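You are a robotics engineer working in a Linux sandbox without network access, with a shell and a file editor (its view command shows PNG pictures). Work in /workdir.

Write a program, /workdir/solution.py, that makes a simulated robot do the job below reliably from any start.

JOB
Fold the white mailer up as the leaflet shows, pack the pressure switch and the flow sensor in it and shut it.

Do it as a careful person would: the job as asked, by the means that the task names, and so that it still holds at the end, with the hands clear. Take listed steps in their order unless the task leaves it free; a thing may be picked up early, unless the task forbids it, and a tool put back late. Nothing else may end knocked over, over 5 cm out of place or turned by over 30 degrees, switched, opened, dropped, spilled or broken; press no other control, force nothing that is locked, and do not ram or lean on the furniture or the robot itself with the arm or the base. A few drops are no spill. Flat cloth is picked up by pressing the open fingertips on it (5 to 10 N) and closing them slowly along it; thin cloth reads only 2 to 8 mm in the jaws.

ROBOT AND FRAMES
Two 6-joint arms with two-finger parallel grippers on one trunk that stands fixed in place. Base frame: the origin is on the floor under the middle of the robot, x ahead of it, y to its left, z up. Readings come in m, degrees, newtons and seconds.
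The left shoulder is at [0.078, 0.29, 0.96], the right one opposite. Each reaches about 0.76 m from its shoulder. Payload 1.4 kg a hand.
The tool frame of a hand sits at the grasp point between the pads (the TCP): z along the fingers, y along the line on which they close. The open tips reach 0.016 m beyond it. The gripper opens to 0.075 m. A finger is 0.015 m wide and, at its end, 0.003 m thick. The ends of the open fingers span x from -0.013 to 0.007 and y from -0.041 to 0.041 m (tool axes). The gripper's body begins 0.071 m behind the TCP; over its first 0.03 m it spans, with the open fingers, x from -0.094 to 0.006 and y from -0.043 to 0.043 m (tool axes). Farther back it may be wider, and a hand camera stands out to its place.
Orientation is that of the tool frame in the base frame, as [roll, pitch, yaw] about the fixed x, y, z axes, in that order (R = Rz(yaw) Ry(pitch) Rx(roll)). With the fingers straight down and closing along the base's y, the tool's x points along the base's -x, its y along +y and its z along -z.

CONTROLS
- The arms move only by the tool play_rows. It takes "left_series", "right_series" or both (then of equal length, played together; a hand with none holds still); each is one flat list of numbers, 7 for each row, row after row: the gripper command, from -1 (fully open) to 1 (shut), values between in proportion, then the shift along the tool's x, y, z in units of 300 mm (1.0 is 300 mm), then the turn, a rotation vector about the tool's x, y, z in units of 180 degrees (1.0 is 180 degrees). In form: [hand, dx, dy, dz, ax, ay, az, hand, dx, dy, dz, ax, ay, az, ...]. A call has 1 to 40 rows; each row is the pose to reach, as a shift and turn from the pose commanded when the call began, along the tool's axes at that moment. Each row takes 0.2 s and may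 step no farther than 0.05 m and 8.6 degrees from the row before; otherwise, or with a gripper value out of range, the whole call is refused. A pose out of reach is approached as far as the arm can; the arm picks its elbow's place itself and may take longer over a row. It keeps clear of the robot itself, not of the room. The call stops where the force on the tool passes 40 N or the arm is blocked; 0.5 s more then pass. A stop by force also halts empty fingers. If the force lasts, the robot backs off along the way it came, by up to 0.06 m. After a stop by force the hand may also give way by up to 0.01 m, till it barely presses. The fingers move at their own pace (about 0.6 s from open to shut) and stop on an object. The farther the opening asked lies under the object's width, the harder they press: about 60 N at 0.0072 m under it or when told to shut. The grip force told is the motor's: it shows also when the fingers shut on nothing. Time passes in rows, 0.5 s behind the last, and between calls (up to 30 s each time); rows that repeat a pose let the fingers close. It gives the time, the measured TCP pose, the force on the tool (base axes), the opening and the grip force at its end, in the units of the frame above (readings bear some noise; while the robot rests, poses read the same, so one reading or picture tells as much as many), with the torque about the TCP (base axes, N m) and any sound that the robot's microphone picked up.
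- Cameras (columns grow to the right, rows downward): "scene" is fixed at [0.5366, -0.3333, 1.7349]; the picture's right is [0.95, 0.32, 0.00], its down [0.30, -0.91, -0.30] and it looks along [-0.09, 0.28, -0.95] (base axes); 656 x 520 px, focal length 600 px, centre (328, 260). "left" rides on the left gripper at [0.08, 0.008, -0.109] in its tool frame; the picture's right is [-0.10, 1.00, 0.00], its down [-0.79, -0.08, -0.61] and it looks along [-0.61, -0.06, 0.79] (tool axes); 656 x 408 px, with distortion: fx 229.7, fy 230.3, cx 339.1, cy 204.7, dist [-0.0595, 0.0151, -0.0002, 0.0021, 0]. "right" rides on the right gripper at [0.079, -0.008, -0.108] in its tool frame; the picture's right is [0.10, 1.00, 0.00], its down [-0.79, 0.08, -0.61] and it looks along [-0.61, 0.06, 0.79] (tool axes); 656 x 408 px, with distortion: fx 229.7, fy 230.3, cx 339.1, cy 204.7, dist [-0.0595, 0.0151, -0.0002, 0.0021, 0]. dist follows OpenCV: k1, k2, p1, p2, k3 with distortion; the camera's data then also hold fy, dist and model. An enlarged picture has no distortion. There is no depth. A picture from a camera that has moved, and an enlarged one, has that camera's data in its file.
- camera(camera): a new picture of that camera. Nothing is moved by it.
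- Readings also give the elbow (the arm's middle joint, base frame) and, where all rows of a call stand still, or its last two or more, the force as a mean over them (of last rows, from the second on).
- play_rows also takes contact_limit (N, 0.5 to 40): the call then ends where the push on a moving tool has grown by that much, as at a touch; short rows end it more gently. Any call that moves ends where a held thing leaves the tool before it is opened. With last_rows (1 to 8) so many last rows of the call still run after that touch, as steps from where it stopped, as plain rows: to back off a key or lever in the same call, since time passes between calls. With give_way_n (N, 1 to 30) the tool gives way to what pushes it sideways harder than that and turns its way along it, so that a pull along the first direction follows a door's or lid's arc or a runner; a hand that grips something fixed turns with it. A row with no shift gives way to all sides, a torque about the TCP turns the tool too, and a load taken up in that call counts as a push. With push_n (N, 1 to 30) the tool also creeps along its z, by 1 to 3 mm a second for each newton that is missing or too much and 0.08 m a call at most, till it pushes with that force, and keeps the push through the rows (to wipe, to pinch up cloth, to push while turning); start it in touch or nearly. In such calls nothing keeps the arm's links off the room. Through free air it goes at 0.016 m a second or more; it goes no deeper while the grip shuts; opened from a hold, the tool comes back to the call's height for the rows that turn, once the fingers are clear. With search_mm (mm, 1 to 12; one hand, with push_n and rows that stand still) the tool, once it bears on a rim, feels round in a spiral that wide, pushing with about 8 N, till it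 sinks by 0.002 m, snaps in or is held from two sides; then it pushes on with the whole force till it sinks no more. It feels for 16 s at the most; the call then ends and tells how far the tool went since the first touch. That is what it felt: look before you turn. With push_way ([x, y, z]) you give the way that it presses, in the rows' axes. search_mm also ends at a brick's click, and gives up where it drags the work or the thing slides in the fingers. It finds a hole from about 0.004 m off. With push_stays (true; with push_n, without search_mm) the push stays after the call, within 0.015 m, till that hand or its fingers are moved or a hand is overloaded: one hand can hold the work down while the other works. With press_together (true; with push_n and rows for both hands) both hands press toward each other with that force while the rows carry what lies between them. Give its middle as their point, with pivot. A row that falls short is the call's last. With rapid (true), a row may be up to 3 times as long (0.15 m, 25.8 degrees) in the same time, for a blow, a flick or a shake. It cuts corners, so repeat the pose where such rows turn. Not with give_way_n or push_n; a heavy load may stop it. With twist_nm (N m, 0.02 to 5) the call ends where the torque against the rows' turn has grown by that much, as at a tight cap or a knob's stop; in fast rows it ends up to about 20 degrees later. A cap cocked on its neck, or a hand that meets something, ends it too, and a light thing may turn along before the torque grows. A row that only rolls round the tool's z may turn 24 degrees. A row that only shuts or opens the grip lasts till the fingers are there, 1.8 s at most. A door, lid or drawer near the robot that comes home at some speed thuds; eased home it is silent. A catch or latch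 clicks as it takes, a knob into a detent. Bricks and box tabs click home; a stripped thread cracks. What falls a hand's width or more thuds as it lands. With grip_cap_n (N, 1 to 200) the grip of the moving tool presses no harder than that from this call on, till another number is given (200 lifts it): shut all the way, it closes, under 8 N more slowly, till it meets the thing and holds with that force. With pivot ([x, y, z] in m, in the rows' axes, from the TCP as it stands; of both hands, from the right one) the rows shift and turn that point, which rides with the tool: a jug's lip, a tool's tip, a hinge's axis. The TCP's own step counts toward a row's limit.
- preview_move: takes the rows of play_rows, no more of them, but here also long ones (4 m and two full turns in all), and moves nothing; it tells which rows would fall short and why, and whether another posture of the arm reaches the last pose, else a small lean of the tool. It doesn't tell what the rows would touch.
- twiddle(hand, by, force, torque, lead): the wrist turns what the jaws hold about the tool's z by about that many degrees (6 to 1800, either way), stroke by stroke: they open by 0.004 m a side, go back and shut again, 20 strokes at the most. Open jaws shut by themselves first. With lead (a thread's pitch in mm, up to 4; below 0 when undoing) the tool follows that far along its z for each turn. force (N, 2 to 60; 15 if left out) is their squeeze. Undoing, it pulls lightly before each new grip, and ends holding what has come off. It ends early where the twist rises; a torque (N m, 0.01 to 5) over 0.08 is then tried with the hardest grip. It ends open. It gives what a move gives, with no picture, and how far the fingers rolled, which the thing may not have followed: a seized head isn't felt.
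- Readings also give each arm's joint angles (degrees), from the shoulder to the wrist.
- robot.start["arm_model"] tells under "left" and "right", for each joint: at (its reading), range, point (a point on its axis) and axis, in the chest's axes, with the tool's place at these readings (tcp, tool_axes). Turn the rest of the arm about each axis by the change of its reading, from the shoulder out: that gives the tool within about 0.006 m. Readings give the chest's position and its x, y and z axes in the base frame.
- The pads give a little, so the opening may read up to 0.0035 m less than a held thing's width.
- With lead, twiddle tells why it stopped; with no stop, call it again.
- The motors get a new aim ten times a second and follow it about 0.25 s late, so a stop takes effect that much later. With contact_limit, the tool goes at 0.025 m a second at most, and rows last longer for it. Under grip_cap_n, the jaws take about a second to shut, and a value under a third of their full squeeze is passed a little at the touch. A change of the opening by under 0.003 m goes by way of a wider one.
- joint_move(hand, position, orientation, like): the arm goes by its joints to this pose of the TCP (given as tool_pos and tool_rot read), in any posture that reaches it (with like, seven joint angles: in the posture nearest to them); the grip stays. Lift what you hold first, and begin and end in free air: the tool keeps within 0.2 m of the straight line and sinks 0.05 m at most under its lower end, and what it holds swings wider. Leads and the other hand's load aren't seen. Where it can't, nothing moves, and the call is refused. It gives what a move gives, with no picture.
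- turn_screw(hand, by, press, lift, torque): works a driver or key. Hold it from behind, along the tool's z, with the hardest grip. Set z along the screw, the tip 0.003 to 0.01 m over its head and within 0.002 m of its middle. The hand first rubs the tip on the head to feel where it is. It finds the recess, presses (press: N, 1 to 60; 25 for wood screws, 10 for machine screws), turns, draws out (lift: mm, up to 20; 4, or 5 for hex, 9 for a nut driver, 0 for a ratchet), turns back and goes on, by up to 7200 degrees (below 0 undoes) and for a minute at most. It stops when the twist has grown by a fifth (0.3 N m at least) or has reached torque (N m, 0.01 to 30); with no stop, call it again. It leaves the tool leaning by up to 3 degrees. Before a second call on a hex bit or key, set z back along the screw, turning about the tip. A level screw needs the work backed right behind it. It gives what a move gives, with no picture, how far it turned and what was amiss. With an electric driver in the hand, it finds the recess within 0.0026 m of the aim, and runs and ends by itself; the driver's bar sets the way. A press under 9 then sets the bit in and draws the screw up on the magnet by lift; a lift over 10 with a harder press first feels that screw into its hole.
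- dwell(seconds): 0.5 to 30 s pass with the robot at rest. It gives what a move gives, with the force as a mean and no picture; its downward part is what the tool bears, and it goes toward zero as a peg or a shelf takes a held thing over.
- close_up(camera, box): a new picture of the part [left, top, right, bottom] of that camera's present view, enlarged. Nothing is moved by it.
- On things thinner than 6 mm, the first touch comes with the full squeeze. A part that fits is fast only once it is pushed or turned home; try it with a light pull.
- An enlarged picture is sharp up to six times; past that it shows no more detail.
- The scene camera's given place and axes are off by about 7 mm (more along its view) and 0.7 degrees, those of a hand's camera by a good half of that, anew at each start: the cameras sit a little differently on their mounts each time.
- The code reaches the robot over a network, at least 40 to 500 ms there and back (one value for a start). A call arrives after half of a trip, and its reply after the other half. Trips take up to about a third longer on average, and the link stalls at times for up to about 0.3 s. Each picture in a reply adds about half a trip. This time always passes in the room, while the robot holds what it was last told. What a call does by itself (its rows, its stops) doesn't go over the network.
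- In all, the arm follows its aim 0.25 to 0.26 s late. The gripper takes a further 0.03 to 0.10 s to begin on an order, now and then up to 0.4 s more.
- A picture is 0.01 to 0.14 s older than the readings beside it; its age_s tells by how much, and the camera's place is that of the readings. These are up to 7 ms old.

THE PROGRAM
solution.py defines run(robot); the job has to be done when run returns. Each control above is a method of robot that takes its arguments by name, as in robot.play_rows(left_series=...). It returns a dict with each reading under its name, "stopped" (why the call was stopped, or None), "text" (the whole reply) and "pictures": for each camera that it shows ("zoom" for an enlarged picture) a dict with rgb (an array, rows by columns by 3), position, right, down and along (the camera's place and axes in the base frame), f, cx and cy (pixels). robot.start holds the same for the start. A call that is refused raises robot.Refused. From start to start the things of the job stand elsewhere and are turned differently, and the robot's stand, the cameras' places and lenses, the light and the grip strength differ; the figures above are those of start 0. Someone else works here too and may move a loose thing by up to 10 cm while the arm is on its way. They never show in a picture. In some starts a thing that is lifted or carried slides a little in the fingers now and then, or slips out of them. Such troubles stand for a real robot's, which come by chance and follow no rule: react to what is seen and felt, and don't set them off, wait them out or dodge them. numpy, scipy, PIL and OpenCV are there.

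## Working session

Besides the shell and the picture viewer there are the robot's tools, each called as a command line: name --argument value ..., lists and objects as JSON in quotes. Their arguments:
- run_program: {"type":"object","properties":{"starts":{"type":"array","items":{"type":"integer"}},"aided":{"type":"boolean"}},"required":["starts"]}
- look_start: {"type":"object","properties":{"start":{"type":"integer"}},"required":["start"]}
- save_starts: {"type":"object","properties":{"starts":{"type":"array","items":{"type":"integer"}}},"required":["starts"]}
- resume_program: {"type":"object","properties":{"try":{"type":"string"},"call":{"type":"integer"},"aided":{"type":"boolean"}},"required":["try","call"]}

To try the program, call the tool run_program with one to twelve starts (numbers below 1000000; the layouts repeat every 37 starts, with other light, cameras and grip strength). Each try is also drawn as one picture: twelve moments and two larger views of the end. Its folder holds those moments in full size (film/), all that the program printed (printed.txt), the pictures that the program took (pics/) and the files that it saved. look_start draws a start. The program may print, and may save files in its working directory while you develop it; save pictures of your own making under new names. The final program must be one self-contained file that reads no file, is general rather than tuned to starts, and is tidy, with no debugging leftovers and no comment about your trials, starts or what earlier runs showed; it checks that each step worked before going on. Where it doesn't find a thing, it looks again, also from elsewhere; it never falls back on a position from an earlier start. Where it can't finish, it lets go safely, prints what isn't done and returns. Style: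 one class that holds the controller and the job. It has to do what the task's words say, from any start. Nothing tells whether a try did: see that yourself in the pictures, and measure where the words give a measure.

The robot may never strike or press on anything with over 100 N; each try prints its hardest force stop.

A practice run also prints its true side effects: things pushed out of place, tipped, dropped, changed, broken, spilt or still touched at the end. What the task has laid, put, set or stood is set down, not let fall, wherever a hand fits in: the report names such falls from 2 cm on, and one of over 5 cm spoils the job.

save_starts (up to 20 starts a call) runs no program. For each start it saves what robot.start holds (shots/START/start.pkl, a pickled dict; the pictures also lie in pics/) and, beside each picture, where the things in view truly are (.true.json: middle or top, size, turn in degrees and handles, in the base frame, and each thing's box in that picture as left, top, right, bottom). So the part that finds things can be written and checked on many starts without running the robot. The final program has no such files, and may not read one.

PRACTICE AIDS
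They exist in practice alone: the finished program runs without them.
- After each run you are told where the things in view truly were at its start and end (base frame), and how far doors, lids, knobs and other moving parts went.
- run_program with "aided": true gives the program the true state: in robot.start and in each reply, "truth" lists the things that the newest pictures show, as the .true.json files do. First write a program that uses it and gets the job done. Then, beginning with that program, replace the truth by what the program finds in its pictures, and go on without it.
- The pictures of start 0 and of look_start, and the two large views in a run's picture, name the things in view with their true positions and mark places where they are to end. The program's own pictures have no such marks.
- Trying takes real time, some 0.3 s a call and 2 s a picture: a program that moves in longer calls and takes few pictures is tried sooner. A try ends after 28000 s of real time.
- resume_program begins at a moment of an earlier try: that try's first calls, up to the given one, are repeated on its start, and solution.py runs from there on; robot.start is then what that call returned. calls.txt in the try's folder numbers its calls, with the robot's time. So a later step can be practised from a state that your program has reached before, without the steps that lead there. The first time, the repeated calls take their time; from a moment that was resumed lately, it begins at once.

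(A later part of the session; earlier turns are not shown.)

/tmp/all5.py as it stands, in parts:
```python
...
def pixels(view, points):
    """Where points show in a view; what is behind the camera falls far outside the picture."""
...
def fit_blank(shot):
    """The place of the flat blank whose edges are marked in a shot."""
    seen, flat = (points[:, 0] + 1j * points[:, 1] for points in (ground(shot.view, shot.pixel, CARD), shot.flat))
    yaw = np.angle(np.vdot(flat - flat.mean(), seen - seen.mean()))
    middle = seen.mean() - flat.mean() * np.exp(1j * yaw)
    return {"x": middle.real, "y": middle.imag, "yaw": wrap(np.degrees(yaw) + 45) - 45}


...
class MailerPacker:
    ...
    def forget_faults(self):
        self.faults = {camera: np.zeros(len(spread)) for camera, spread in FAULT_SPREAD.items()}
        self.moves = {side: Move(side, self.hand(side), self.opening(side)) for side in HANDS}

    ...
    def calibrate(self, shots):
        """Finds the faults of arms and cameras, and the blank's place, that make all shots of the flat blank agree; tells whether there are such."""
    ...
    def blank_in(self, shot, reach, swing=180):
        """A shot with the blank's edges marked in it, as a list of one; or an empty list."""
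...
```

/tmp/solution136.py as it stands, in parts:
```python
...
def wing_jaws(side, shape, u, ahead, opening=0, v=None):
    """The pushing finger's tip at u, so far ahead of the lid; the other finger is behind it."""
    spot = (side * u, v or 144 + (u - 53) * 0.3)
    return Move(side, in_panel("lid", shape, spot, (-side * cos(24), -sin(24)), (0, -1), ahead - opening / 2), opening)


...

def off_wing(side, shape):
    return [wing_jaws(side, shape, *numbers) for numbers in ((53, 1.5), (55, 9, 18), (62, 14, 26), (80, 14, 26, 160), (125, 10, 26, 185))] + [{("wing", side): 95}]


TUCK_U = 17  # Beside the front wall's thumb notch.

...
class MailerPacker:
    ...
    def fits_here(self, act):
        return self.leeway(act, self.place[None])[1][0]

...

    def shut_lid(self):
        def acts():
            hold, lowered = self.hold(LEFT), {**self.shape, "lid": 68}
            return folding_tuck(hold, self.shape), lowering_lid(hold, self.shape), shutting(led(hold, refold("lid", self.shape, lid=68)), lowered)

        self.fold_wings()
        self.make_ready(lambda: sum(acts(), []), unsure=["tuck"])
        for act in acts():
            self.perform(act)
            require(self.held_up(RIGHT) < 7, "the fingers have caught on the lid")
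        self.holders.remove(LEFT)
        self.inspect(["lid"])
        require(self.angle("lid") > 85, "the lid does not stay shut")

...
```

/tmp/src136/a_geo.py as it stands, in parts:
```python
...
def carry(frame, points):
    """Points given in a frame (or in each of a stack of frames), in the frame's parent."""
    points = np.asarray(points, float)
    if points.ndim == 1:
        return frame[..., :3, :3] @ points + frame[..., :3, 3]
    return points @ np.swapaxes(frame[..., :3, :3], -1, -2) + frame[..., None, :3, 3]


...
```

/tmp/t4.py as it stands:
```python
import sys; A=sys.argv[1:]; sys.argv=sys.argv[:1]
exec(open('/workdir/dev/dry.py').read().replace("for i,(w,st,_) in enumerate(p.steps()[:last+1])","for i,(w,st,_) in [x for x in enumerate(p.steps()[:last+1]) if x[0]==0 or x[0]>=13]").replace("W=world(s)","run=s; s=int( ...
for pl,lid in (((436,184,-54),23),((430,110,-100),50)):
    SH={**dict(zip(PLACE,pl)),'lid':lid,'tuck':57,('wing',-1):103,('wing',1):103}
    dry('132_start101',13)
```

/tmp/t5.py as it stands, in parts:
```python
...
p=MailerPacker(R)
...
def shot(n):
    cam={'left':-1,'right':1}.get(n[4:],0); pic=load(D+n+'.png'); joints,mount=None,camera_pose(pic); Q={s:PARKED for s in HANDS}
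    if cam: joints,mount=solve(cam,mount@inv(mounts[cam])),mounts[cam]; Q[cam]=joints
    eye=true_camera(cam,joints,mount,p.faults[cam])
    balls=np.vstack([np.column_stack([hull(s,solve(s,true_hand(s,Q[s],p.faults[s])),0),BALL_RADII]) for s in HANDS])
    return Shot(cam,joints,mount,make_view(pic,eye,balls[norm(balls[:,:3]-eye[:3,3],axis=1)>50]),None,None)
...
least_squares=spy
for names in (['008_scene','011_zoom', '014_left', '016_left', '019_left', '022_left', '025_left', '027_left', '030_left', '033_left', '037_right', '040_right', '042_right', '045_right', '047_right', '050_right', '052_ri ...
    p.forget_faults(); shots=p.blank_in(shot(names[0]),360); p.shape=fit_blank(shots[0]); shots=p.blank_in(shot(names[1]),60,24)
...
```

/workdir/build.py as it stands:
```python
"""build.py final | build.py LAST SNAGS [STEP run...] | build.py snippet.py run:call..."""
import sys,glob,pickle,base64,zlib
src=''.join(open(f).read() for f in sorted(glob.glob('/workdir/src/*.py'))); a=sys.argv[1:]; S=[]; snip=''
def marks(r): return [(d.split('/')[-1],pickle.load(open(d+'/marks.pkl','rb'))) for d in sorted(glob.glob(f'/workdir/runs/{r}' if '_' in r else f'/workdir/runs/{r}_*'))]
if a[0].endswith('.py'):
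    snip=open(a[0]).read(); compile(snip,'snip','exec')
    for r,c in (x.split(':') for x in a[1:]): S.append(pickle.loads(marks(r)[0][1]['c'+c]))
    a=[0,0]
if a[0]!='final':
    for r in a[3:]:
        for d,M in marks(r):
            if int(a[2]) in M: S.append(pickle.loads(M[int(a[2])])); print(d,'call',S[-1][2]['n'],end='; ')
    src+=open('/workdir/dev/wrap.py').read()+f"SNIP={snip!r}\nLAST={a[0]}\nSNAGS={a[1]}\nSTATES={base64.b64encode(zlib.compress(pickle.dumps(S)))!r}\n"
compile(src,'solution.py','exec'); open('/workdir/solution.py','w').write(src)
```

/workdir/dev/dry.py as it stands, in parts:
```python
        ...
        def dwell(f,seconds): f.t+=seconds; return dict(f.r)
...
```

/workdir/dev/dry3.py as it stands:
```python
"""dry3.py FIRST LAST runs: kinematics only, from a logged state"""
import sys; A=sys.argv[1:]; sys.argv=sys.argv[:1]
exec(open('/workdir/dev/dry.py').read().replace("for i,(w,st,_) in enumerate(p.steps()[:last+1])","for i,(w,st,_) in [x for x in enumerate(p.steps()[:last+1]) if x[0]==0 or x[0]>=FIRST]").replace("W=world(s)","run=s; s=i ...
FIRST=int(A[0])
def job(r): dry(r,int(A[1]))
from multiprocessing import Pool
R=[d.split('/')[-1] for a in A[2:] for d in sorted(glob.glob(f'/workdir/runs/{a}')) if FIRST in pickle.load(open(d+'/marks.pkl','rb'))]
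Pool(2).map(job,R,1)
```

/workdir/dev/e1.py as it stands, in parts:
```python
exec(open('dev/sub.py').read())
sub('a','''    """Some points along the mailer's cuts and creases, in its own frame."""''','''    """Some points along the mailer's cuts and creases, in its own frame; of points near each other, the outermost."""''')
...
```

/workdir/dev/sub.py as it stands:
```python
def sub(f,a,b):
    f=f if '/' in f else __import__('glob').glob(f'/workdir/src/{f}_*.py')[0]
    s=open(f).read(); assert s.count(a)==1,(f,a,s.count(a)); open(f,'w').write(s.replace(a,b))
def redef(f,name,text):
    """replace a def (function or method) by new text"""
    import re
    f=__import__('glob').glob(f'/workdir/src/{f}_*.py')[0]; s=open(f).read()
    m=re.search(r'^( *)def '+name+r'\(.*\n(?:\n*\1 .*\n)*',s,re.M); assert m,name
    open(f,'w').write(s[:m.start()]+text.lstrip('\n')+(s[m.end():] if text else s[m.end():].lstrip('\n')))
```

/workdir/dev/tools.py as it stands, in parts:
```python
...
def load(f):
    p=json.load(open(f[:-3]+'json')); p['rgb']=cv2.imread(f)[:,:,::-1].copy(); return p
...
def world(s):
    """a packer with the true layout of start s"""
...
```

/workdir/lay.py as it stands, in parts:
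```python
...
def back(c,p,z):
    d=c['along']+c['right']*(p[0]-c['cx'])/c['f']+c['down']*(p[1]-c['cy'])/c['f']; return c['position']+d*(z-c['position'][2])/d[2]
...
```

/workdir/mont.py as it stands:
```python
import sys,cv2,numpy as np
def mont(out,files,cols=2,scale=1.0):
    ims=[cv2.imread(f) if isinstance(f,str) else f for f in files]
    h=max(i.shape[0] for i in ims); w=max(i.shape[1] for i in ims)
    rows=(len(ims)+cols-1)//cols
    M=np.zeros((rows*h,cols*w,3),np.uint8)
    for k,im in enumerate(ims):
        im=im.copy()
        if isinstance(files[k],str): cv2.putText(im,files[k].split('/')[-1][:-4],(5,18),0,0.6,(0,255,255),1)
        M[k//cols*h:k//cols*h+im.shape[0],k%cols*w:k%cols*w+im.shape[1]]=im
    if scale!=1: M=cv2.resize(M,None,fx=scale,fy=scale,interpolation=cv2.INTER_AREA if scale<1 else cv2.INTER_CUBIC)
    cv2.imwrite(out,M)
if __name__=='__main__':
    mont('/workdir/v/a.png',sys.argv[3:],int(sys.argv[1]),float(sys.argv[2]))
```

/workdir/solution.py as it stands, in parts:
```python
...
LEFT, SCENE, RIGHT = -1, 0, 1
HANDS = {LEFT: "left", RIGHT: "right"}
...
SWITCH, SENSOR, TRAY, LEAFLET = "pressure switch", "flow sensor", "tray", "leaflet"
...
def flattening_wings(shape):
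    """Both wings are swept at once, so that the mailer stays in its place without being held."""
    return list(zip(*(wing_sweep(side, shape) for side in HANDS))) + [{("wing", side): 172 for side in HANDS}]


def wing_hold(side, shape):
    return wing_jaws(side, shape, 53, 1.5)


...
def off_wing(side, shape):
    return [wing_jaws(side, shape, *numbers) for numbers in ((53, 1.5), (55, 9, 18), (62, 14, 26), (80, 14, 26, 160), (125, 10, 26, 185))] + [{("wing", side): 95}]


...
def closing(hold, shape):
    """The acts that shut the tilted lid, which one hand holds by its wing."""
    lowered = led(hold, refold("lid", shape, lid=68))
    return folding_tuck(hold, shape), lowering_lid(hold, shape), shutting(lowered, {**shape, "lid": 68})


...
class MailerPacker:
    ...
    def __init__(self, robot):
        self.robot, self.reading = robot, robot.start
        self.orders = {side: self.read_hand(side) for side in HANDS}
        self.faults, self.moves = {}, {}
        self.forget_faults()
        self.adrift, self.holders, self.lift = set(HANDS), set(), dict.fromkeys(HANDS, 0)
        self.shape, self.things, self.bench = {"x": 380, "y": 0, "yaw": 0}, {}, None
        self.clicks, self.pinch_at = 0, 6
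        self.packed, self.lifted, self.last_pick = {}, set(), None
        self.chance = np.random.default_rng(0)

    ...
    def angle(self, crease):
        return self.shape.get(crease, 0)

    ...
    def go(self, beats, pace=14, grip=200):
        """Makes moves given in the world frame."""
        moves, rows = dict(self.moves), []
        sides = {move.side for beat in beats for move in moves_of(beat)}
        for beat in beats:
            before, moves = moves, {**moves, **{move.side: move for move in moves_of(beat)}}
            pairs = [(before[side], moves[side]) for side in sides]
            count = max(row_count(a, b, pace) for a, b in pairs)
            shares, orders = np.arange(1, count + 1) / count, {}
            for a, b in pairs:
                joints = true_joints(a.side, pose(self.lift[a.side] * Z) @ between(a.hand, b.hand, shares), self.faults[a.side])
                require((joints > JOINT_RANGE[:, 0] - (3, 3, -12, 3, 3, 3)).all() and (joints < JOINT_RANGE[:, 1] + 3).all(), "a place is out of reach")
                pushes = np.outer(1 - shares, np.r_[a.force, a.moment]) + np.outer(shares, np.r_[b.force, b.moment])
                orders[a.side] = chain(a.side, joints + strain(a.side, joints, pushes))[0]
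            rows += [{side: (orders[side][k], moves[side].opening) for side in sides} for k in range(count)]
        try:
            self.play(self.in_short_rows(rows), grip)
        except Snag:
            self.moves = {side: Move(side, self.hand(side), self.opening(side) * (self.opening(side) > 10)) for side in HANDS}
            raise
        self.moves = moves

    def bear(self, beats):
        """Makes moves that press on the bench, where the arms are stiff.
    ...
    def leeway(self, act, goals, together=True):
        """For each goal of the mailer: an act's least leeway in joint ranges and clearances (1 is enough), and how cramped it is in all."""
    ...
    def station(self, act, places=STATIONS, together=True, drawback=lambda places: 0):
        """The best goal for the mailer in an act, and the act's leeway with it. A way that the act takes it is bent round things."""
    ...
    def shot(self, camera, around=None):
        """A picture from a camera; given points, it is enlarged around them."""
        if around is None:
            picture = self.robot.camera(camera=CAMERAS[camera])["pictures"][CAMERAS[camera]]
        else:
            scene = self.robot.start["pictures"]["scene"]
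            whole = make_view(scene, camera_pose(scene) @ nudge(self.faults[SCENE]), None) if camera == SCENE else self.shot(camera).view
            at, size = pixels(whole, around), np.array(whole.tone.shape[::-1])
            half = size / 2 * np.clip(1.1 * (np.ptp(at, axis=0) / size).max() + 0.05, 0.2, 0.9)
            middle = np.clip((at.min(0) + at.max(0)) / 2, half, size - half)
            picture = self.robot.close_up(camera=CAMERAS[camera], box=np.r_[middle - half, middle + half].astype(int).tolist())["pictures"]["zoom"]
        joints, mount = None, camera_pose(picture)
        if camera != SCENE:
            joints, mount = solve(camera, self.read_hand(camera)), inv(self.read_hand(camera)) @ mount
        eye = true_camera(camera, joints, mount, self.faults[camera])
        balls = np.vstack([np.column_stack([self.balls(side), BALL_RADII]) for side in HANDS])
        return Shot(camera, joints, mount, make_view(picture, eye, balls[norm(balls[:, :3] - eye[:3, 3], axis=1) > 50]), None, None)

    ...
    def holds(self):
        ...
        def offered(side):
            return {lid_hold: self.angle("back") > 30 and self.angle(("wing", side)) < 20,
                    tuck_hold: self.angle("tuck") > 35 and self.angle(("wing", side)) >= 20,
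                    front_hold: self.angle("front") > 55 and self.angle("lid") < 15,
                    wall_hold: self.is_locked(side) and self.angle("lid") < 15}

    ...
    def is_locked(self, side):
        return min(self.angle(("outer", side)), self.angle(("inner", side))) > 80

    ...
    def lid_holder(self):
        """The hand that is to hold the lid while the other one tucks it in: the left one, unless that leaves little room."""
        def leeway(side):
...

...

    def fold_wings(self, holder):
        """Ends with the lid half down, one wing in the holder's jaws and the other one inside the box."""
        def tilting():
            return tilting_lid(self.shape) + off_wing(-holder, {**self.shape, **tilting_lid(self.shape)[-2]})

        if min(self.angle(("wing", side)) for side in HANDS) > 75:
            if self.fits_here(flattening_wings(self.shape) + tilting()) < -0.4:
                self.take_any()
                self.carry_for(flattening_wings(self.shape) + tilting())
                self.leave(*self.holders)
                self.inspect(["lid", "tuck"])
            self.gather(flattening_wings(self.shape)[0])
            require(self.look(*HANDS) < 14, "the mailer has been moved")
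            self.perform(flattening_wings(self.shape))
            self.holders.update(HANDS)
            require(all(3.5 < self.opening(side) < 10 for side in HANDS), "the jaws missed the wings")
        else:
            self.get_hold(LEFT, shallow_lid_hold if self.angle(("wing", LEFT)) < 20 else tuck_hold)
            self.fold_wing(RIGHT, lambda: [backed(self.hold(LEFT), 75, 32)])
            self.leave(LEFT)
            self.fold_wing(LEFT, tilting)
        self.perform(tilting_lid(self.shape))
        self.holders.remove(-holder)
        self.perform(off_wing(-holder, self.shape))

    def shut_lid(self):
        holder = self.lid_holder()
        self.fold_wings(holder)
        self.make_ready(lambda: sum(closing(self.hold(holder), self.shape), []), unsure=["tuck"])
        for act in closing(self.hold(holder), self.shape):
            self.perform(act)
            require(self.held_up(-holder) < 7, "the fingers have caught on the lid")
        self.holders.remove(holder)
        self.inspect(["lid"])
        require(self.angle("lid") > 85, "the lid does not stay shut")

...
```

run_program --starts '[131]' --aided true

```text
start 131: the program ran to its end; ended at 31 s after 37 calls; force stops 0; side effects: none; picture: runs/138_start131/film.png
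truly, at the start (base frame, m): white mailer middle [0.482, 0.092, 0.741], turned -17.0 degrees; pressure switch middle [0.738, -0.186, 0.754], turned 65.0 degrees; white mailer inside top [0.483, 0.096, 0.743], turned -17.0 degrees; flow sensor middle [0.66, -0.141, 0.754], turned 55.0 degrees; white mailer left wall top middle [0.346, 0.133, 0.741], turned to -0.0 degrees (shut 90.0, open 0.0); white mailer left inner wall middle [0.317, 0.142, 0.741], turned to -0.0 degrees (shut 90.0, open 0.0); white mailer left outer wall middle [0.375, 0.124, 0.741], turned to -0.0 degrees (shut 90.0, open 0.0); white mailer left front ear middle [0.361, 0.048, 0.741], turned to -0.0 degrees (shut 90.0, open 0.0); white mailer left back ear middle [0.406, 0.196, 0.741], turned to 0.0 degrees (shut 90.0, open 0.0); white mailer front wall middle [0.459, 0.017, 0.741], turned to 0.0 degrees (shut 90.0, open 0.0); white mailer back wall middle [0.505, 0.168, 0.741], turned to -0.0 degrees (shut 90.0, open 0.0); white mailer left lid wing middle [0.439, 0.269, 0.741], turned to 0.0 degrees (shut 90.0, open 0.0); white mailer lid middle [0.527, 0.242, 0.741], turned to -0.0 degrees (shut 90.0, open 0.0); white mailer right front ear middle [0.557, -0.012, 0.741], turned to -0.0 degrees (shut 90.0, open 0.0); white mailer right outer wall middle [0.588, 0.06, 0.741], turned to -0.0 degrees (shut 90.0, open 0.0); white mailer right back ear middle [0.602, 0.136, 0.741], turned to 0.0 degrees (shut 90.0, open 0.0)
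truly, at the end (base frame, m): white mailer middle [0.482, 0.092, 0.741], turned -17.0 degrees; pressure switch middle [0.738, -0.186, 0.754], turned 65.0 degrees; white mailer inside top [0.483, 0.096, 0.743], turned -17.0 degrees; flow sensor middle [0.66, -0.141, 0.754], turned 55.0 degrees; white mailer left outer wall middle [0.375, 0.124, 0.741], turned to -0.0 degrees (shut 90.0, open 0.0); white mailer left wall top middle [0.346, 0.133, 0.741], turned to -0.0 degrees (shut 90.0, open 0.0); white mailer left inner wall middle [0.317, 0.142, 0.741], turned to -0.0 degrees (shut 90.0, open 0.0); white mailer left front ear middle [0.361, 0.048, 0.741], turned to -0.0 degrees (shut 90.0, open 0.0); white mailer left back ear middle [0.406, 0.196, 0.741], turned to 0.0 degrees (shut 90.0, open 0.0); white mailer front wall middle [0.459, 0.017, 0.741], turned to 0.0 degrees (shut 90.0, open 0.0); white mailer back wall middle [0.505, 0.168, 0.741], turned to -0.0 degrees (shut 90.0, open 0.0); white mailer left lid wing middle [0.439, 0.269, 0.741], turned to 0.0 degrees (shut 90.0, open 0.0); white mailer lid middle [0.527, 0.242, 0.741], turned to -0.0 degrees (shut 90.0, open 0.0); white mailer right outer wall middle [0.588, 0.06, 0.741], turned to -0.0 degrees (shut 90.0, open 0.0); white mailer right front ear middle [0.557, -0.012, 0.741], turned to -0.0 degrees (shut 90.0, open 0.0); white mailer right back ear middle [0.602, 0.136, 0.741], turned to 0.0 degrees (shut 90.0, open 0.0)
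truly, parts that move: white mailer left wall top turns from 90 (shut) to 0 (open) degrees: -0 at the start, -0 to -0 on the way, -0 at the end; white mailer left inner wall turns from 90 (shut) to 0 (open) degrees: -0 at the start, -0 to -0 on the way, -0 at the end; white mailer left outer wall turns from 90 (shut) to 0 (open) degrees: -0 at the start, -0 to -0 on the way, -0 at the end; white mailer left front ear turns from 90 (shut) to 0 (open) degrees: -0 at the start, -0 to -0 on the way, -0 at the end; white mailer left back ear turns from 90 (shut) to 0 (open) degrees: 0 at the start, 0 to 0 on the way, 0 at the end; white mailer front wall turns from 90 (shut) to 0 (open) degrees: 0 at the start, 0 to 0 on the way, 0 at the end; white mailer back wall turns from 90 (shut) to 0 (open) degrees: -0 at the start, -0 to -0 on the way, -0 at the end; white mailer left lid wing turns from 90 (shut) to 0 (open) degrees: 0 at the start, 0 to 0 on the way, 0 at the end
[46, 35, 83, 28, 89, -4] [46.  34.6  0.  83.1 28.7 88.7 -3.8] 14.0
    [46.1 34.6  0.  83.1 28.7 88.7 -3.8] 15.5 [array([0.1, 0. ]), array([0.1, 0. ]), array([0.1, 0. ])] [array([ 0.6, -0.2]), array([ 0.6, -0.1]), array([ 0.6, -0.1])]
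[25, 18, 126, 0, 60, -104] [  25.2   17.5    0.   126.7    0.1   60.6 -103.3] 18.7
    [  25.2   17.5    0.   126.7    0.1   60.6 -103.3] 20.2 [array([0.1, 0. ]), array([0.1, 0. ]), array([0.1, 0. ])] [array([ 0.5, -0. ]), array([ 0.5, -0. ]), array([ 0.5, -0. ])]
[49, 55, 39, 74, 90, -91] [ 49.3  54.4   0.   39.9  74.3  89.8 -91. ] 22.2
    [ 49.4  54.3   0.   40.1  74.1  89.8 -91.1] 23.7 [array([1.2, 0.2]), array([1.3, 0.2]), array([1.3, 0.2])] [array([0.4, 0.1]), array([ 0.6, -0.3]), array([ 1. , -0.6])]
[55, 19, 120, 5, 103, -65] [ 55.1  18.9   0.  121.2   4.7 102.7 -65.4] 25.7
    [ 55.2  18.8   0.  120.9   4.6 102.8 -65.3] 27.2 [array([2.9, 0.5]), array([2.7, 0.5]), array([2.6, 0.4])] [array([0.5, 0.1]), array([ 0.6, -0.3]), array([ 0.3, -0.5])]
[62, 67, 34, 66, 127, -3] [ 61.9  66.5   0.   34.8  65.7 126.6  -3.6] 29.6
    [ 61.9  66.4   0.   35.1  65.6 126.6  -3.6] 31.2 [array([0.8, 0.2]), array([0.9, 0.3]), array([0.9, 0.3])] [array([0.5, 0.1]), array([0.4, 0.1]), array([-0.1, -0.1])]
```

```bash
cd /workdir; python3 build.py final; python3 - <<'E'
s=open('/tmp/t5.py').read()
s=s[:s.index('for names in')]+'''
names=['105_scene','108_zoom', '110_left', '112_left', '115_left', '130_right', '133_right', '135_right', '137_right', '142_right']
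p.forget_faults(); shots=p.blank_in(shot(names[0]),360); p.shape=fit_blank(shots[0]); shots=p.blank_in(shot(names[1]),60,24)
for n in names[2:]:
    b=p.blank_in(shot(n),100,24); shots=shots+b if p.calibrate(shots+b) else shots
D='/workdir/runs/138_start131/pics/'
for f in sorted(glob.glob(D+'*right.png'))[1:]:
    n=f.split('/')[-1][:-4]; sh=shot(n); b=p.blank_in(sh,100,24)
    for x in b:
        m=pixels(sh.view,carry(p.frame,x.flat))-x.pixel; print(n,sh.joints,m.mean(0),m.std(0),len(m),json.load(open(D+n+'.json')).get('age_s'))
    if not b: print(n,'none')
'''
exec(s)
E
head -48 runs/136_start131/calls.txt | tail -22 | tr '\n' ';'; grep -n -A12 "^def sag" src/a_geo.py
```

```text
011_right [46.  34.6 83.1 28.7 88.6 -3.9] [0.5 0.4] [0.5 0.3] 24 0.023
012_right [46.  34.6 83.1 28.7 88.6 -3.9] [0.3 0.4] [0.5 0.3] 24 0.03
013_right [46.  34.6 83.1 28.7 88.6 -3.9] [0.3 0.4] [0.5 0.3] 24 0.047
015_right [46.  34.6 83.1 28.7 88.6 -3.9] [0.3 0.4] [0.5 0.3] 24 0.016
017_right [  25.2   17.6  126.5    0.4   60.6 -103.4] [-0.2  0.6] [0.2 0.4] 25 0.031
018_right [  25.2   17.7  126.5    0.4   60.6 -103.4] [-0.3  0.7] [0.2 0.4] 25 0.015
019_right [  25.2   17.7  126.5    0.4   60.6 -103.4] [-0.3  0.6] [0.3 0.3] 25 0.022
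022_right [  25.2   17.6  126.5    0.4   60.6 -103.4] [-0.3  0.6] [0.3 0.4] 25 0.024
024_right [ 49.3  54.9  38.9  74.9  89.7 -91.1] [-19.1   3.1] [4.3 1.9] 23 0.047
025_right [ 49.3  54.9  38.9  74.8  89.7 -91.1] [-12.9   2.3] [2.9 1.3] 23 0.021
026_right [ 49.3  54.8  38.9  74.8  89.7 -91.1] [-7.8  1.8] [1.8 0.8] 23 0.028
028_right [ 49.3  54.8  39.1  74.8  89.7 -91.1] [1.4 0.9] [0.5 0.5] 22 0.04
031_right none
032_right [ 55.1  18.9 121.2   4.8 102.6 -65.4] [12.6 -6.7] [2.6 1.6] 24 0.036
033_right [ 55.1  18.9 121.2   4.8 102.6 -65.4] [ 4.8 -3.2] [1.  0.9] 24 0.03
035_right [ 55.1  18.9 120.7   4.9 102.6 -65.3] [-0.3 -1. ] [0.2 0.4] 25 0.033
037_right [ 61.9  66.4  34.9  65.6 126.5  -3.7] [-7.7 16.3] [5.3 6.5] 26 0.033
038_right [ 61.9  66.4  34.8  65.6 126.4  -3.7] [-5.2  9.8] [3.5 4.2] 26 0.018
039_right [ 61.9  66.4  34.8  65.6 126.4  -3.7] [-3.1  4.1] [2.1 2.1] 26 0.035
042_right [ 61.9  66.5  35.   65.6 126.5  -3.7] [-1.  -1.9] [0.8 0.1] 26 0.047
27 55.8 s play_rows;28 59.8 s play_rows;29 59.9 s camera;30 66.6 s play_rows;31 66.7 s camera;32 70.5 s play_rows;33 70.6 s camera;34 75.0 s play_rows;35 75.1 s camera;36 78.5 s play_rows;37 78.5 s camera;38 85.5 s play_rows;39 85.6 s camera;40 90.5 s play_rows;41 90.6 s camera;42 98.5 s play_rows;43 98.6 s camera;44 102.4 s camera;45 104.7 s close_up;46 105.6 s close_up;47 110.1 s play_rows;48 110.2 s camera;161:def sag(side, joints):
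162-    """How far the joints stand beyond their readings under the weight of the wrist and the hand."""
163-    hand, points, axes = chain(side, joints)
164-    masses = np.stack([points[..., 4, :], points[..., 5, :], carry(hand, (-44, 0, -111))], -2)
165-    levers = np.einsum("m,...jmi->...ji", (0.47, 0.4, 0.7), masses[..., None, :, :] - points[..., None, :])
166-    moments = (np.cross(levers, -9.81e-3 * Z) * axes).sum(-1)
167-    return moments * (0, 0, 0, 0.48, 1.25, 0) + (0, SHOULDER_PITCH, 0, 0, 0, 0)
168-
169-
170-def shoulder_seat(faults):
171-    return pose(faults[12:]) @ turn(Y, -SHOULDER_PITCH, (SHOULDER_X, 0, SHOULDER_Z - 41))
172-
173-
```

```bash
cd /workdir; python3 - <<'E'
exec(open('dev/sub.py').read())
sub('f','self.clicks, self.pinch_at = 0, 6','self.clicks, self.pinch_at, self.hurried = 0, 6, False')
sub('f','''        self.moves = moves

''','''        self.moves, self.hurried = moves, pace > 14

''')
sub('f','''        """A picture from a camera; given points, it is enlarged around them."""
''','''        """A picture from a camera; given points, it is enlarged around them. After a quick move, a hand is given time to settle."""
        if camera != SCENE and self.hurried:
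            self.reading, self.hurried = self.robot.dwell(seconds=1.2), False
''')
sub('g','wall_hold: self.is_locked(side) and self.angle("lid") < 15','wall_hold: self.is_locked(side) and self.angle("lid") < 32')
E
grep -n "pace" src/*.py | cut -c1-150; sed -i 's/((430,110,-100),50)/((400,160,-70),55)/' /tmp/t4.py; python3 /tmp/t4.py; python3 build.py final; python3 -m pyflakes solution.py; awk 'length>160' solution.py | wc -l
```

```text
src/a_geo.py:193:    return np.column_stack([np.linspace(a, b, count), np.full(count, radius)])
src/a_geo.py:215:                          + [np.linspace(a, b, n, axis=-2) for a, b, n in rods], -2)
src/b_vis.py:86:    """For each edge and each offset across it (evenly spaced, in pixels): how clearly the picture has such an edge there."""
src/b_vis.py:111:    step, shifted, scan = offsets[1] - offsets[0], slopes @ so_far, np.linspace(-2.5, 2.5, 21)
src/c_find.py:68:    points = np.vstack([np.linspace(a, b, count + 2)[1:-1] for a, b, count in sides])
src/c_find.py:73:    sheet = np.linspace(*np.linspace(SHEET_CORNERS[:2], SHEET_CORNERS[:1:-1], 7)[1:-1].swapaxes(0, 1), 10)[1:-1].reshape(-1, 3)
src/d_acts.py:94:    drag = [beat for share in (*np.linspace(0, 1, 9), 1) for beat in fingers(share, 0, 13, 7)]
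src/d_acts.py:138:RAISE_FRONT = [(pusher, PIN_FLOOR[-1]._replace(force=PIN_FLOOR[-1].force - pusher.force * Y)) for angle in (*np.linspace(30, 136, 8)
src/d_acts.py:179:    for share in np.linspace(0, 1, 11)[1:]:
src/d_acts.py:186:    return [beat for share in np.linspace(0, 1, 13)[1:] for beat in (share, {}, led(hold))]
src/d_acts.py:298:    return [led(slant_front_hold(side, {"front": a}), press=8) for a in (*np.linspace(angle, 95, 6), 95)] + [{"front": 92, ("front e
src/d_acts.py:366:    return (taking(pinch(begun), 70, 38) + [led(shallow_lid_hold(LEFT, shape), press=6)] + [pinch(a) for a in (*np.linspace(begun, 1
src/d_acts.py:382:    return (taking(pinch(begun), 75, 38) + [led(hold, press=4)] + [pinch(a) for a in (*np.linspace(begun, 90, 7), 75, 60)]
src/d_acts.py:415:    stages = [{"back": back, "lid": lid} for back, lid in np.linspace(*ends, 4)[1:]]
src/d_acts.py:447:    return [backed(start, 40, start.opening), start] + [(jaws(a), braced(hold, jaws(a), 3)) for a in np.linspace(begun, 105, 6)] + [
src/e_plan.py:24:    spine = np.concatenate([np.linspace(shoulder, balls[..., -1, :], 8), np.linspace(shoulder, shoulder - 110 * Z, 4)])
src/e_plan.py:44:    return np.linspace(start, end, int(np.abs((end - start) / step).max()) + 2)
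src/f_class.py:17:def row_count(a, b, pace):
src/f_class.py:18:    """How many rows it takes to get gently from one move to another, by at most pace mm a row."""
src/f_class.py:20:    return int(max(*np.divide(apart(a.hand, b.hand), (pace, 8.2)), norm(a.force - b.force) / 4.1, 2 * swing / pace)) + 1
src/f_class.py:133:    def go(self, beats, pace=14, grip=200):
src/f_class.py:140:            count = max(row_count(a, b, pace) for a, b in pairs)
src/f_class.py:153:        self.moves, self.hurried = moves, pace > 14
src/f_class.py:207:        rows = np.searchsorted(effort, np.linspace(0, effort[-1], int(effort[-1]) + 2)[1:-1])
src/f_class.py:209:        self.go([Move(side, hand, opening) for hand, opening in zip(hands[rows], openings)] + [move], pace=45)
src/g_job.py:301:        acts = [drawing(side, top + share * (edge - 12 * inward), way) for share in np.linspace(1, 0, 9)]
132_start101 0.1@450,148,-82 2.9@430,196,-70 1.5@443,172,-70 |13 t=91 n=28 pics=7 cpu=10
132_start101 0.1@450,148,-82 2.7@400,160,-70 SNAG the mailer lies where no hand can take it ['shut_lid', 'fold_wings', 'take_any'] t=5 n=4 pics=0 cpu=2
1
python3.13: No module named pyflakes
```

```bash
cd /workdir; cat > /tmp/t7.py <<'E'
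exec(open('/workdir/dev/tools.py').read())
sh={'front':90,'back':91,'lid':41,'tuck':53,('wing',-1):95,('wing',1):95}
for s in HANDS: sh.update({('outer',s):90,('top',s):80,('inner',s):100,('front ear',s):88,('back ear',s):88})
def again(lid,side):
    s={**sh,'lid':lid,'back':88}; return flattening_wings(s)[:-1]+off_wing(-side,s)
def job(s):
    w=world(s); w.things.pop(SWITCH,0); w.things.pop(SENSOR,0); w.shape={**sh,'x':400,'y':50,'yaw':-88}
    side=w.lid_holder(); act=[{}]+sum(closing(wing_hold(side,sh),sh),[])
    g,m=w.station(act); o=f'{s} {side} {m:.1f} {g} again '+' '.join('%.1f'%w.leeway(again(l,side),g[None]+(0,0,d))[1][0] for l in (48,56) for d in (0,-3*side))
    g,m=w.station(act+again(52,side)); print(o,'| both',round(m,1),g,'closing %.1f'%w.leeway(act,g[None])[1][0],flush=True)
from multiprocessing import Pool
Pool(2).map(job,[0,1,3,4,11,14,20,24,27,28,30,31,9,25],1)
E
time python3 /tmp/t7.py; awk 'length>160' solution.py
```

```text
1 -1 1.5 [ 430.  -32. -102.] again 0.7 1.3 0.0 0.5 | both 1.4 [450. -20. -98.] closing 1.4
0 -1 2.1 [490. -32. -98.] again 1.7 2.2 1.7 2.2 | both 2.0 [490. -20. -94.] closing 2.0
3 -1 2.3 [ 460.  -68. -102.] again 1.9 2.2 1.2 1.9 | both 1.7 [460. -44. -98.] closing 1.7
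4 1 2.6 [410. 136. -70.] again -0.3 0.5 -1.3 -0.6 | both 1.9 [490. 160. -70.] closing 2.4
11 -1 1.2 [ 420.  -20. -102.] again 0.3 0.9 -0.8 0.2 | both 1.1 [440.   4. -98.] closing 1.1
14 -1 2.5 [510. -20. -94.] again 1.3 2.1 1.2 1.9 | both 2.0 [480. -44. -98.] closing 2.4
20 -1 2.4 [540.  16. -90.] again 2.0 2.1 2.0 2.1 | both 2.0 [540.  16. -90.] closing 2.4
24 -1 2.5 [480. -56. -98.] again 2.2 1.9 2.2 1.9 | both 2.1 [500. -56. -98.] closing 2.6
27 1 2.6 [410. 136. -70.] again -0.3 0.5 -1.3 -0.6 | both 1.7 [500. 172. -70.] closing 2.5
28 -1 1.1 [ 410.  -44. -106.] again -0.8 -0.2 -2.5 -0.9 | both 0.7 [430.  -8. -98.] closing 0.7
30 -1 1.1 [490.  88. -86.] again 1.3 1.6 1.1 1.5 | both 1.1 [490.  88. -86.] closing 1.1
31 -1 2.7 [530.  -8. -90.] again 2.1 1.7 2.2 1.7 | both 2.1 [500. -20. -94.] closing 2.4
9 1 2.6 [440. 148. -74.] again 1.3 0.2 1.0 0.1 | both 1.8 [480. 136. -74.] closing 2.6
25 1 2.6 [430. 124. -74.] again 1.0 1.3 0.0 0.8 | both 1.1 [470. 136. -70.] closing 2.1
    return [wing_jaws(side, shape, *numbers) for numbers in ((53, 1.5), (55, 9, 18), (62, 14, 26), (80, 14, 26, 160), (125, 10, 26, 185))] + [{("wing", side): 95}]
real	0m37.198s
user	0m55.125s
sys	0m13.646s
```

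```bash
cd /workdir; python3 - <<'E'
exec(open('dev/sub.py').read())
sub('g','if self.fits_here(flattening_wings(self.shape) + tilting()) < -0.4:','if self.angle("lid") < 32 and self.fits_here(flattening_wings(self.shape) + tilting()) < -0.4:')
sub('g','''    def shut_lid(self):
''','''    def shut_lid(self):
        """The place for it is chosen so that the wings can be taken anew if the lid springs back."""
''')
sub('g','''self.shape), []), unsure=["tuck"])''','''self.shape), []),
                        lambda: flattening_wings({"back": 88, "lid": 52})[:-1], unsure=["tuck"])''')
redef('d','off_wing','''
def off_wing(side, shape):
    way = (53, 1.5), (55, 9, 18), (62, 14, 26), (80, 14, 26, 160), (125, 10, 26, 185)
    return [wing_jaws(side, shape, *numbers) for numbers in way] + [{("wing", side): 95}]
''')
E
python3 build.py final; (python3 dev/dry3.py 13 13 135_start128 & sleep 3; python3 dev/dry3.py 12 13 135_start139; wait); diff /tmp/solution136.py solution.py | grep '^>' | cut -c1-150 | tail -48
```

```text
135_start128 0.1@450,124,-86 2.6@420,208,-66 2.0@352,121,-84 1.3@398,109,-80 1.5@462,153,-72 |13 t=121 n=30 pics=8 cpu=31
135_start139 0.8@362,188,-76 |12 1.4@410,-56,-106 2.5@410,184,-70 2.1@350,112,-86 1.9@390,15,-89 0.6@424,-1,-98[T52>25] |13 t=142 n=34 pics=12 cpu=30
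>     jaws = {lid: tuck_jaws(-hold.side, {**shape, "lid": lid, "tuck": 113}, 20 + 0.6 * (lid - 43), 3, (0, 3, -2)) for lid in (43, 50, 57, 63, 68)}
>     """The free hand's back finger takes the lid over and presses it home; its front finger then sets the front wall upright."""
>         tip = off_panel("lid", {**shape, "lid": lid}, (-hold.side * TUCK_U, 174.6), CARD / 2)
>         return astride(-hold.side, tip - opening * turn(X, lean)[:3, 1], lean, opening, -press * Z)
>             + [finger(92, 6, 18, 58), finger(88, 0, 18, 58), finger(45, 0, 18, 58), led(finger(45, 0, 18, 58), pose((-hold.side * 95, 0, 25)))]
> def closing(hold, shape):
>     """The acts that shut the tilted lid, which one hand holds by its wing."""
>     lowered = led(hold, refold("lid", shape, lid=68))
>     return folding_tuck(hold, shape), lowering_lid(hold, shape), shutting(lowered, {**shape, "lid": 68})
> 
> 
>         self.clicks, self.pinch_at, self.hurried = 0, 6, False
>         self.moves, self.hurried = moves, pace > 14
>         """A picture from a camera; given points, it is enlarged around them. After a quick move, a hand is given time to settle."""
>         if camera != SCENE and self.hurried:
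>             self.reading, self.hurried = self.robot.dwell(seconds=1.2), False
>             self.begin(plan()[:1])
>             if self.look(plan()[0].side, **doubts) < 14 and self.fits_here(plan() + then()) > 0.2:
>                     wall_hold: self.is_locked(side) and self.angle("lid") < 32}
>     def lid_holder(self):
>         """The hand that is to hold the lid while the other one tucks it in: the left one, unless that leaves little room."""
>         def leeway(side):
>             return self.station([tilted] + sum(closing(wing_hold(side, tilted), tilted), []))[1]
> 
>         tilted = {**self.shape, "back": 91, "lid": 41, ("wing", LEFT): 95, ("wing", RIGHT): 95}
>         return LEFT if leeway(LEFT) > min(leeway(RIGHT) - 0.3, 0.9) else RIGHT
> 
>     def fold_wings(self, holder):
>         """Ends with the lid half down, one wing in the holder's jaws and the other one inside the box."""
>         def tilting():
>             return tilting_lid(self.shape) + off_wing(-holder, {**self.shape, **tilting_lid(self.shape)[-2]})
> 
>             if self.angle("lid") < 32 and self.fits_here(flattening_wings(self.shape) + tilting()) < -0.4:
>                 self.take_any()
>                 self.carry_for(flattening_wings(self.shape) + tilting())
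>                 self.leave(*self.holders)
>                 self.inspect(["lid", "tuck"])
>             self.fold_wing(LEFT, tilting)
>         self.holders.remove(-holder)
>         self.perform(off_wing(-holder, self.shape))
>         """The place for it is chosen so that the wings can be taken anew if the lid springs back."""
>         holder = self.lid_holder()
>         self.fold_wings(holder)
>         self.make_ready(lambda: sum(closing(self.hold(holder), self.shape), []),
>                         lambda: flattening_wings({"back": 88, "lid": 52})[:-1], unsure=["tuck"])
>         for act in closing(self.hold(holder), self.shape):
>             require(self.held_up(-holder) < 7, "the fingers have caught on the lid")
>         self.holders.remove(holder)
```

run_program --starts '[149,152,154,157,159,163,165,168,173,175,176,180]'

```text
start 149: the program ran to its end; ended at 890 s after 396 calls; force stops 0; side effects: none; picture: runs/139_start149/film.png
truly, at the start (base frame, m): white mailer middle [0.258, 0.09, 0.741], turned -82.0 degrees; pressure switch middle [0.646, -0.076, 0.754], turned 28.0 degrees; white mailer inside top [0.262, 0.091, 0.743], turned -82.0 degrees; flow sensor middle [0.61, 0.006, 0.754], turned 18.0 degrees; white mailer back wall middle [0.337, 0.101, 0.741], turned to -0.0 degrees (shut 90.0, open 0.0); white mailer left back ear middle [0.321, 0.202, 0.741], turned to 0.0 degrees (shut 90.0, open 0.0); white mailer left lid wing middle [0.401, 0.203, 0.741], turned to 0.0 degrees (shut 90.0, open 0.0); white mailer lid middle [0.413, 0.112, 0.741], turned to -0.0 degrees (shut 90.0, open 0.0); white mailer left outer wall middle [0.243, 0.2, 0.741], turned to -0.0 degrees (shut 90.0, open 0.0); white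 mailer tuck flap middle [0.486, 0.122, 0.741], turned to -0.0 degrees (shut 90.0, open 0.0); white mailer left wall top middle [0.239, 0.231, 0.741], turned to -0.0 degrees (shut 90.0, open 0.0); white mailer right lid wing middle [0.427, 0.021, 0.741], turned to 0.0 degrees (shut 90.0, open 0.0); white mailer right back ear middle [0.349, 0.0, 0.741], turned to 0.0 degrees (shut 90.0, open 0.0); white mailer left inner wall middle [0.234, 0.26, 0.741], turned to -0.0 degrees (shut 90.0, open 0.0); white mailer right outer wall middle [0.274, -0.02, 0.741], turned to -0.0 degrees (shut 90.0, open 0.0); white mailer front wall middle [0.181, 0.079, 0.741], turned to 0.0 degrees (shut 90.0, open 0.0)
truly, at the end (base frame, m): white mailer middle [0.45, -0.031, 0.741], turned -91.0 degrees; white mailer right front ear middle [0.419, -0.11, 0.768], turned to 89.4 degrees (shut 90.0, open 0.0); white mailer right wall top middle [0.448, -0.111, 0.797], turned to 80.6 degrees (shut 90.0, open 0.0); white mailer right outer wall middle [0.448, -0.114, 0.769], turned to 89.6 degrees (shut 90.0, open 0.0); white mailer right inner wall middle [0.448, -0.107, 0.771], turned to 98.6 degrees (shut 90.0, open 0.0); white mailer right lid wing middle [0.45, -0.098, 0.775], turned to 103.3 degrees (shut 90.0, open 0.0); white mailer right back ear middle [0.477, -0.111, 0.768], turned to 89.4 degrees (shut 90.0, open 0.0); mailer leaflet middle [0.631, 0.328, 0.873], turned -35.0 degrees; white mailer left front ear middle [0.423, 0.05, 0.768], turned to 89.4 degrees (shut 90.0, open 0.0); white mailer front wall middle [0.398, -0.029, 0.769], turned to 89.1 degrees (shut 90.0, open 0.0); white mailer tuck flap middle [0.402, -0.029, 0.768], turned to 86.9 degrees (shut 90.0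, open 0.0); white mailer left wall top middle [0.452, 0.05, 0.797], turned to 80.7 degrees (shut 90.0, open 0.0); white mailer left outer wall middle [0.452, 0.053, 0.769], turned to 89.6 degrees (shut 90.0, open 0.0); white mailer lid middle [0.452, -0.031, 0.794], turned to 92.5 degrees (shut 90.0, open 0.0); white mailer left inner wall middle [0.452, 0.046, 0.771], turned to 98.4 degrees (shut 90.0, open 0.0); white mailer left lid wing middle [0.454, 0.037, 0.775], turned to 103.3 degrees (shut 90.0, open 0.0)
truly, parts that move: white mailer back wall turns from 90 (shut) to 0 (open) degrees: -0 at the start, -0.1 to 92.7 on the way, 90.2 at the end; white mailer left back ear turns from 90 (shut) to 0 (open) degrees: 0 at the start, -1.2 to 92.7 on the way, 89.4 at the end; white mailer left lid wing turns from 90 (shut) to 0 (open) degrees: 0 at the start, -1.5 to 172 on the way, 103.3 at the end; white mailer lid turns from 90 (shut) to 0 (open) degrees: -0 at the start, -10.3 to 92.5 on the way, 92.5 at the end; white mailer left outer wall turns from 90 (shut) to 0 (open) degrees: -0 at the start, -0 to 89.9 on the way, 89.6 at the end; white mailer tuck flap turns from 90 (shut) to 0 (open) degrees: -0 at the start, -0 to 111 on the way, 86.9 at the end; white mailer left wall top turns from 90 (shut) to 0 (open) degrees: -0 at the start, -0 to 98.2 on the way, 80.7 at the end; white mailer right lid wing turns from 90 (shut) to 0 (open) degrees: 0 at the start, 0 to 172 on the way, 103.3 at the end
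The mailer is folded, packed and shut.

start 152: the program ran to its end; ended at 1270 s after 509 calls; force stops 1, the hardest at 40 N; side effects: none; picture: runs/139_start152/film.png
truly, at the start (base frame, m): white mailer middle [0.319, 0.19, 0.741], turned -22.0 degrees; pressure switch middle [0.509, -0.093, 0.754], turned -32.0 degrees; white mailer inside top [0.321, 0.194, 0.743], turned -22.0 degrees; flow sensor middle [0.562, -0.021, 0.754], turned -42.0 degrees; white mailer front wall middle [0.29, 0.117, 0.741], turned to 0.0 degrees (shut 90.0, open 0.0); white mailer left outer wall middle [0.216, 0.231, 0.741], turned to -0.0 degrees (shut 90.0, open 0.0); white mailer left front ear middle [0.196, 0.156, 0.741], turned to -0.0 degrees (shut 90.0, open 0.0); white mailer back wall middle [0.349, 0.264, 0.741], turned to -0.0 degrees (shut 90.0, open 0.0); white mailer left wall top middle [0.188, 0.243, 0.741], turned to -0.0 degrees (shut 90.0, open 0.0); white mailer left back ear middle [0.253, 0.3, 0.741], turned to 0.0 degrees (shut 90.0, open 0.0); white mailer right front ear middle [0.386, 0.08, 0.741], turned to -0.0 degrees (shut 90.0, open 0.0); white mailer right outer wall middle [0.422, 0.149, 0.741], turned to -0.0 degrees (shut 90.0, open 0.0); white mailer left inner wall middle [0.16, 0.254, 0.741], turned to -0.0 degrees (shut 90.0, open 0.0); white mailer right back ear middle [0.443, 0.225, 0.741], turned to 0.0 degrees (shut 90.0, open 0.0); white mailer right wall top middle [0.451, 0.138, 0.741], turned to -0.0 degrees (shut 90.0, open 0.0); white mailer lid middle [0.377, 0.336, 0.741], turned to -0.0 degrees (shut 90.0, open 0.0)
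truly, at the end (base frame, m): white mailer middle [0.432, 0.17, 0.741], turned -103.0 degrees; pressure switch middle [0.509, -0.093, 0.754], turned -32.0 degrees; white mailer inside top [0.436, 0.169, 0.743], turned -103.0 degrees; flow sensor middle [0.562, -0.021, 0.754], turned -42.0 degrees; white mailer left front ear middle [0.411, 0.257, 0.774], turned to 87.9 degrees (shut 90.0, open 0.0); white mailer left inner wall middle [0.467, 0.317, 0.797], turned to 0.7 degrees (shut 90.0, open 0.0); white mailer left wall top middle [0.462, 0.297, 0.776], turned to 10.2 degrees (shut 90.0, open 0.0); white mailer front wall middle [0.372, 0.184, 0.767], turned to 68.6 degrees (shut 90.0, open 0.0); white mailer left outer wall middle [0.456, 0.273, 0.757], turned to 35.1 degrees (shut 90.0, open 0.0); white mailer left back ear middle [0.495, 0.243, 0.775], turned to 72.5 degrees (shut 90.0, open 0.0); mailer leaflet middle [0.578, 0.427, 0.873], turned -45.0 degrees; white mailer right front ear middle [0.374, 0.1, 0.774], turned to 87.9 degrees (shut 90.0, open 0.0); white mailer left lid wing middle [0.555, 0.235, 0.833], turned to -0.1 degrees (shut 90.0, open 0.0); white mailer back wall middle [0.494, 0.155, 0.766], turned to 62.3 degrees (shut 90.0, open 0.0); white mailer right inner wall middle [0.407, 0.065, 0.809], turned to 71.4 degrees (shut 90.0, open 0.0); white mailer lid middle [0.533, 0.145, 0.832], turned to -5.4 degrees (shut 90.0, open 0.0)
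truly, parts that move: white mailer front wall turns from 90 (shut) to 0 (open) degrees: 0 at the start, 0 to 92.8 on the way, 68.6 at the end; white mailer left outer wall turns from 90 (shut) to 0 (open) degrees: -0 at the start, -0 to 78.7 on the way, 35.1 at the end; white mailer left front ear turns from 90 (shut) to 0 (open) degrees: -0 at the start, -1 to 91.4 on the way, 87.9 at the end; white mailer back wall turns from 90 (shut) to 0 (open) degrees: -0 at the start, -0 to 92.8 on the way, 62.3 at the end; white mailer left wall top turns from 90 (shut) to 0 (open) degrees: -0 at the start, -0 to 15 on the way, 10.2 at the end; white mailer left back ear turns from 90 (shut) to 0 (open) degrees: 0 at the start, -0.4 to 93.5 on the way, 72.5 at the end; white mailer right front ear turns from 90 (shut) to 0 (open) degrees: -0 at the start, -1 to 90 on the way, 87.9 at the end; white mailer right outer wall turns from 90 (shut) to 0 (open) degrees: -0 at the start, -0.1 to 90.5 on the way, 48.4 at the end
Trying to roll and lock the right wall: stopped in row 8 (left hand): the force on the tool passed its limit at 40 N (the readings are from after the stop); the commanded pose is now the measured one.
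Trying to roll and lock the right wall: the tab did not click home.
Trying to roll and lock the right wall: the front wall does not stay upright.
Trying to roll and lock the right wall: the front wall does not stay upright.
Trying to roll and lock the right wall: the front wall does not stay upright.
Trying to roll and lock the right wall: a place is out of reach.
Trying to roll and lock the right wall: the inner wall does not go down.
Not done: roll and lock the right wall; roll and lock the left wall; pack the first item; pack the second item; fold the tuck over; fold the wings in and shut the lid.

start 154: the program ran to its end; ended at 815 s after 342 calls; force stops 0; side effects: none; picture: runs/139_start154/film.png
truly, at the start (base frame, m): white mailer middle [0.391, -0.001, 0.741], turned -2.0 degrees; pressure switch middle [0.579, -0.188, 0.754], turned -101.0 degrees; white mailer inside top [0.392, 0.003, 0.743], turned -2.0 degrees; flow sensor middle [0.665, -0.211, 0.754], turned -111.0 degrees; white mailer left back ear middle [0.293, 0.081, 0.741], turned to 0.0 degrees (shut 90.0, open 0.0); white mailer left lid wing middle [0.306, 0.16, 0.741], turned to 0.0 degrees (shut 90.0, open 0.0); white mailer back wall middle [0.395, 0.079, 0.741], turned to -0.0 degrees (shut 90.0, open 0.0); white mailer lid middle [0.398, 0.156, 0.741], turned to -0.0 degrees (shut 90.0, open 0.0); white mailer left outer wall middle [0.281, 0.004, 0.741], turned to -0.0 degrees (shut 90.0, open 0.0); white mailer left wall top middle [0.25, 0.006, 0.741], turned to -0.0 degrees (shut 90.0, open 0.0); white mailer left inner wall middle [0.22, 0.007, 0.741], turned to -0.0 degrees (shut 90.0, open 0.0); white mailer tuck flap middle [0.401,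 0.229, 0.741], turned to -0.0 degrees (shut 90.0, open 0.0); white mailer right lid wing middle [0.49, 0.152, 0.741], turned to 0.0 degrees (shut 90.0, open 0.0); white mailer left front ear middle [0.286, -0.074, 0.741], turned to -0.0 degrees (shut 90.0, open 0.0); white mailer right back ear middle [0.497, 0.073, 0.741], turned to 0.0 degrees (shut 90.0, open 0.0); white mailer front wall middle [0.388, -0.079, 0.741], turned to 0.0 degrees (shut 90.0, open 0.0)
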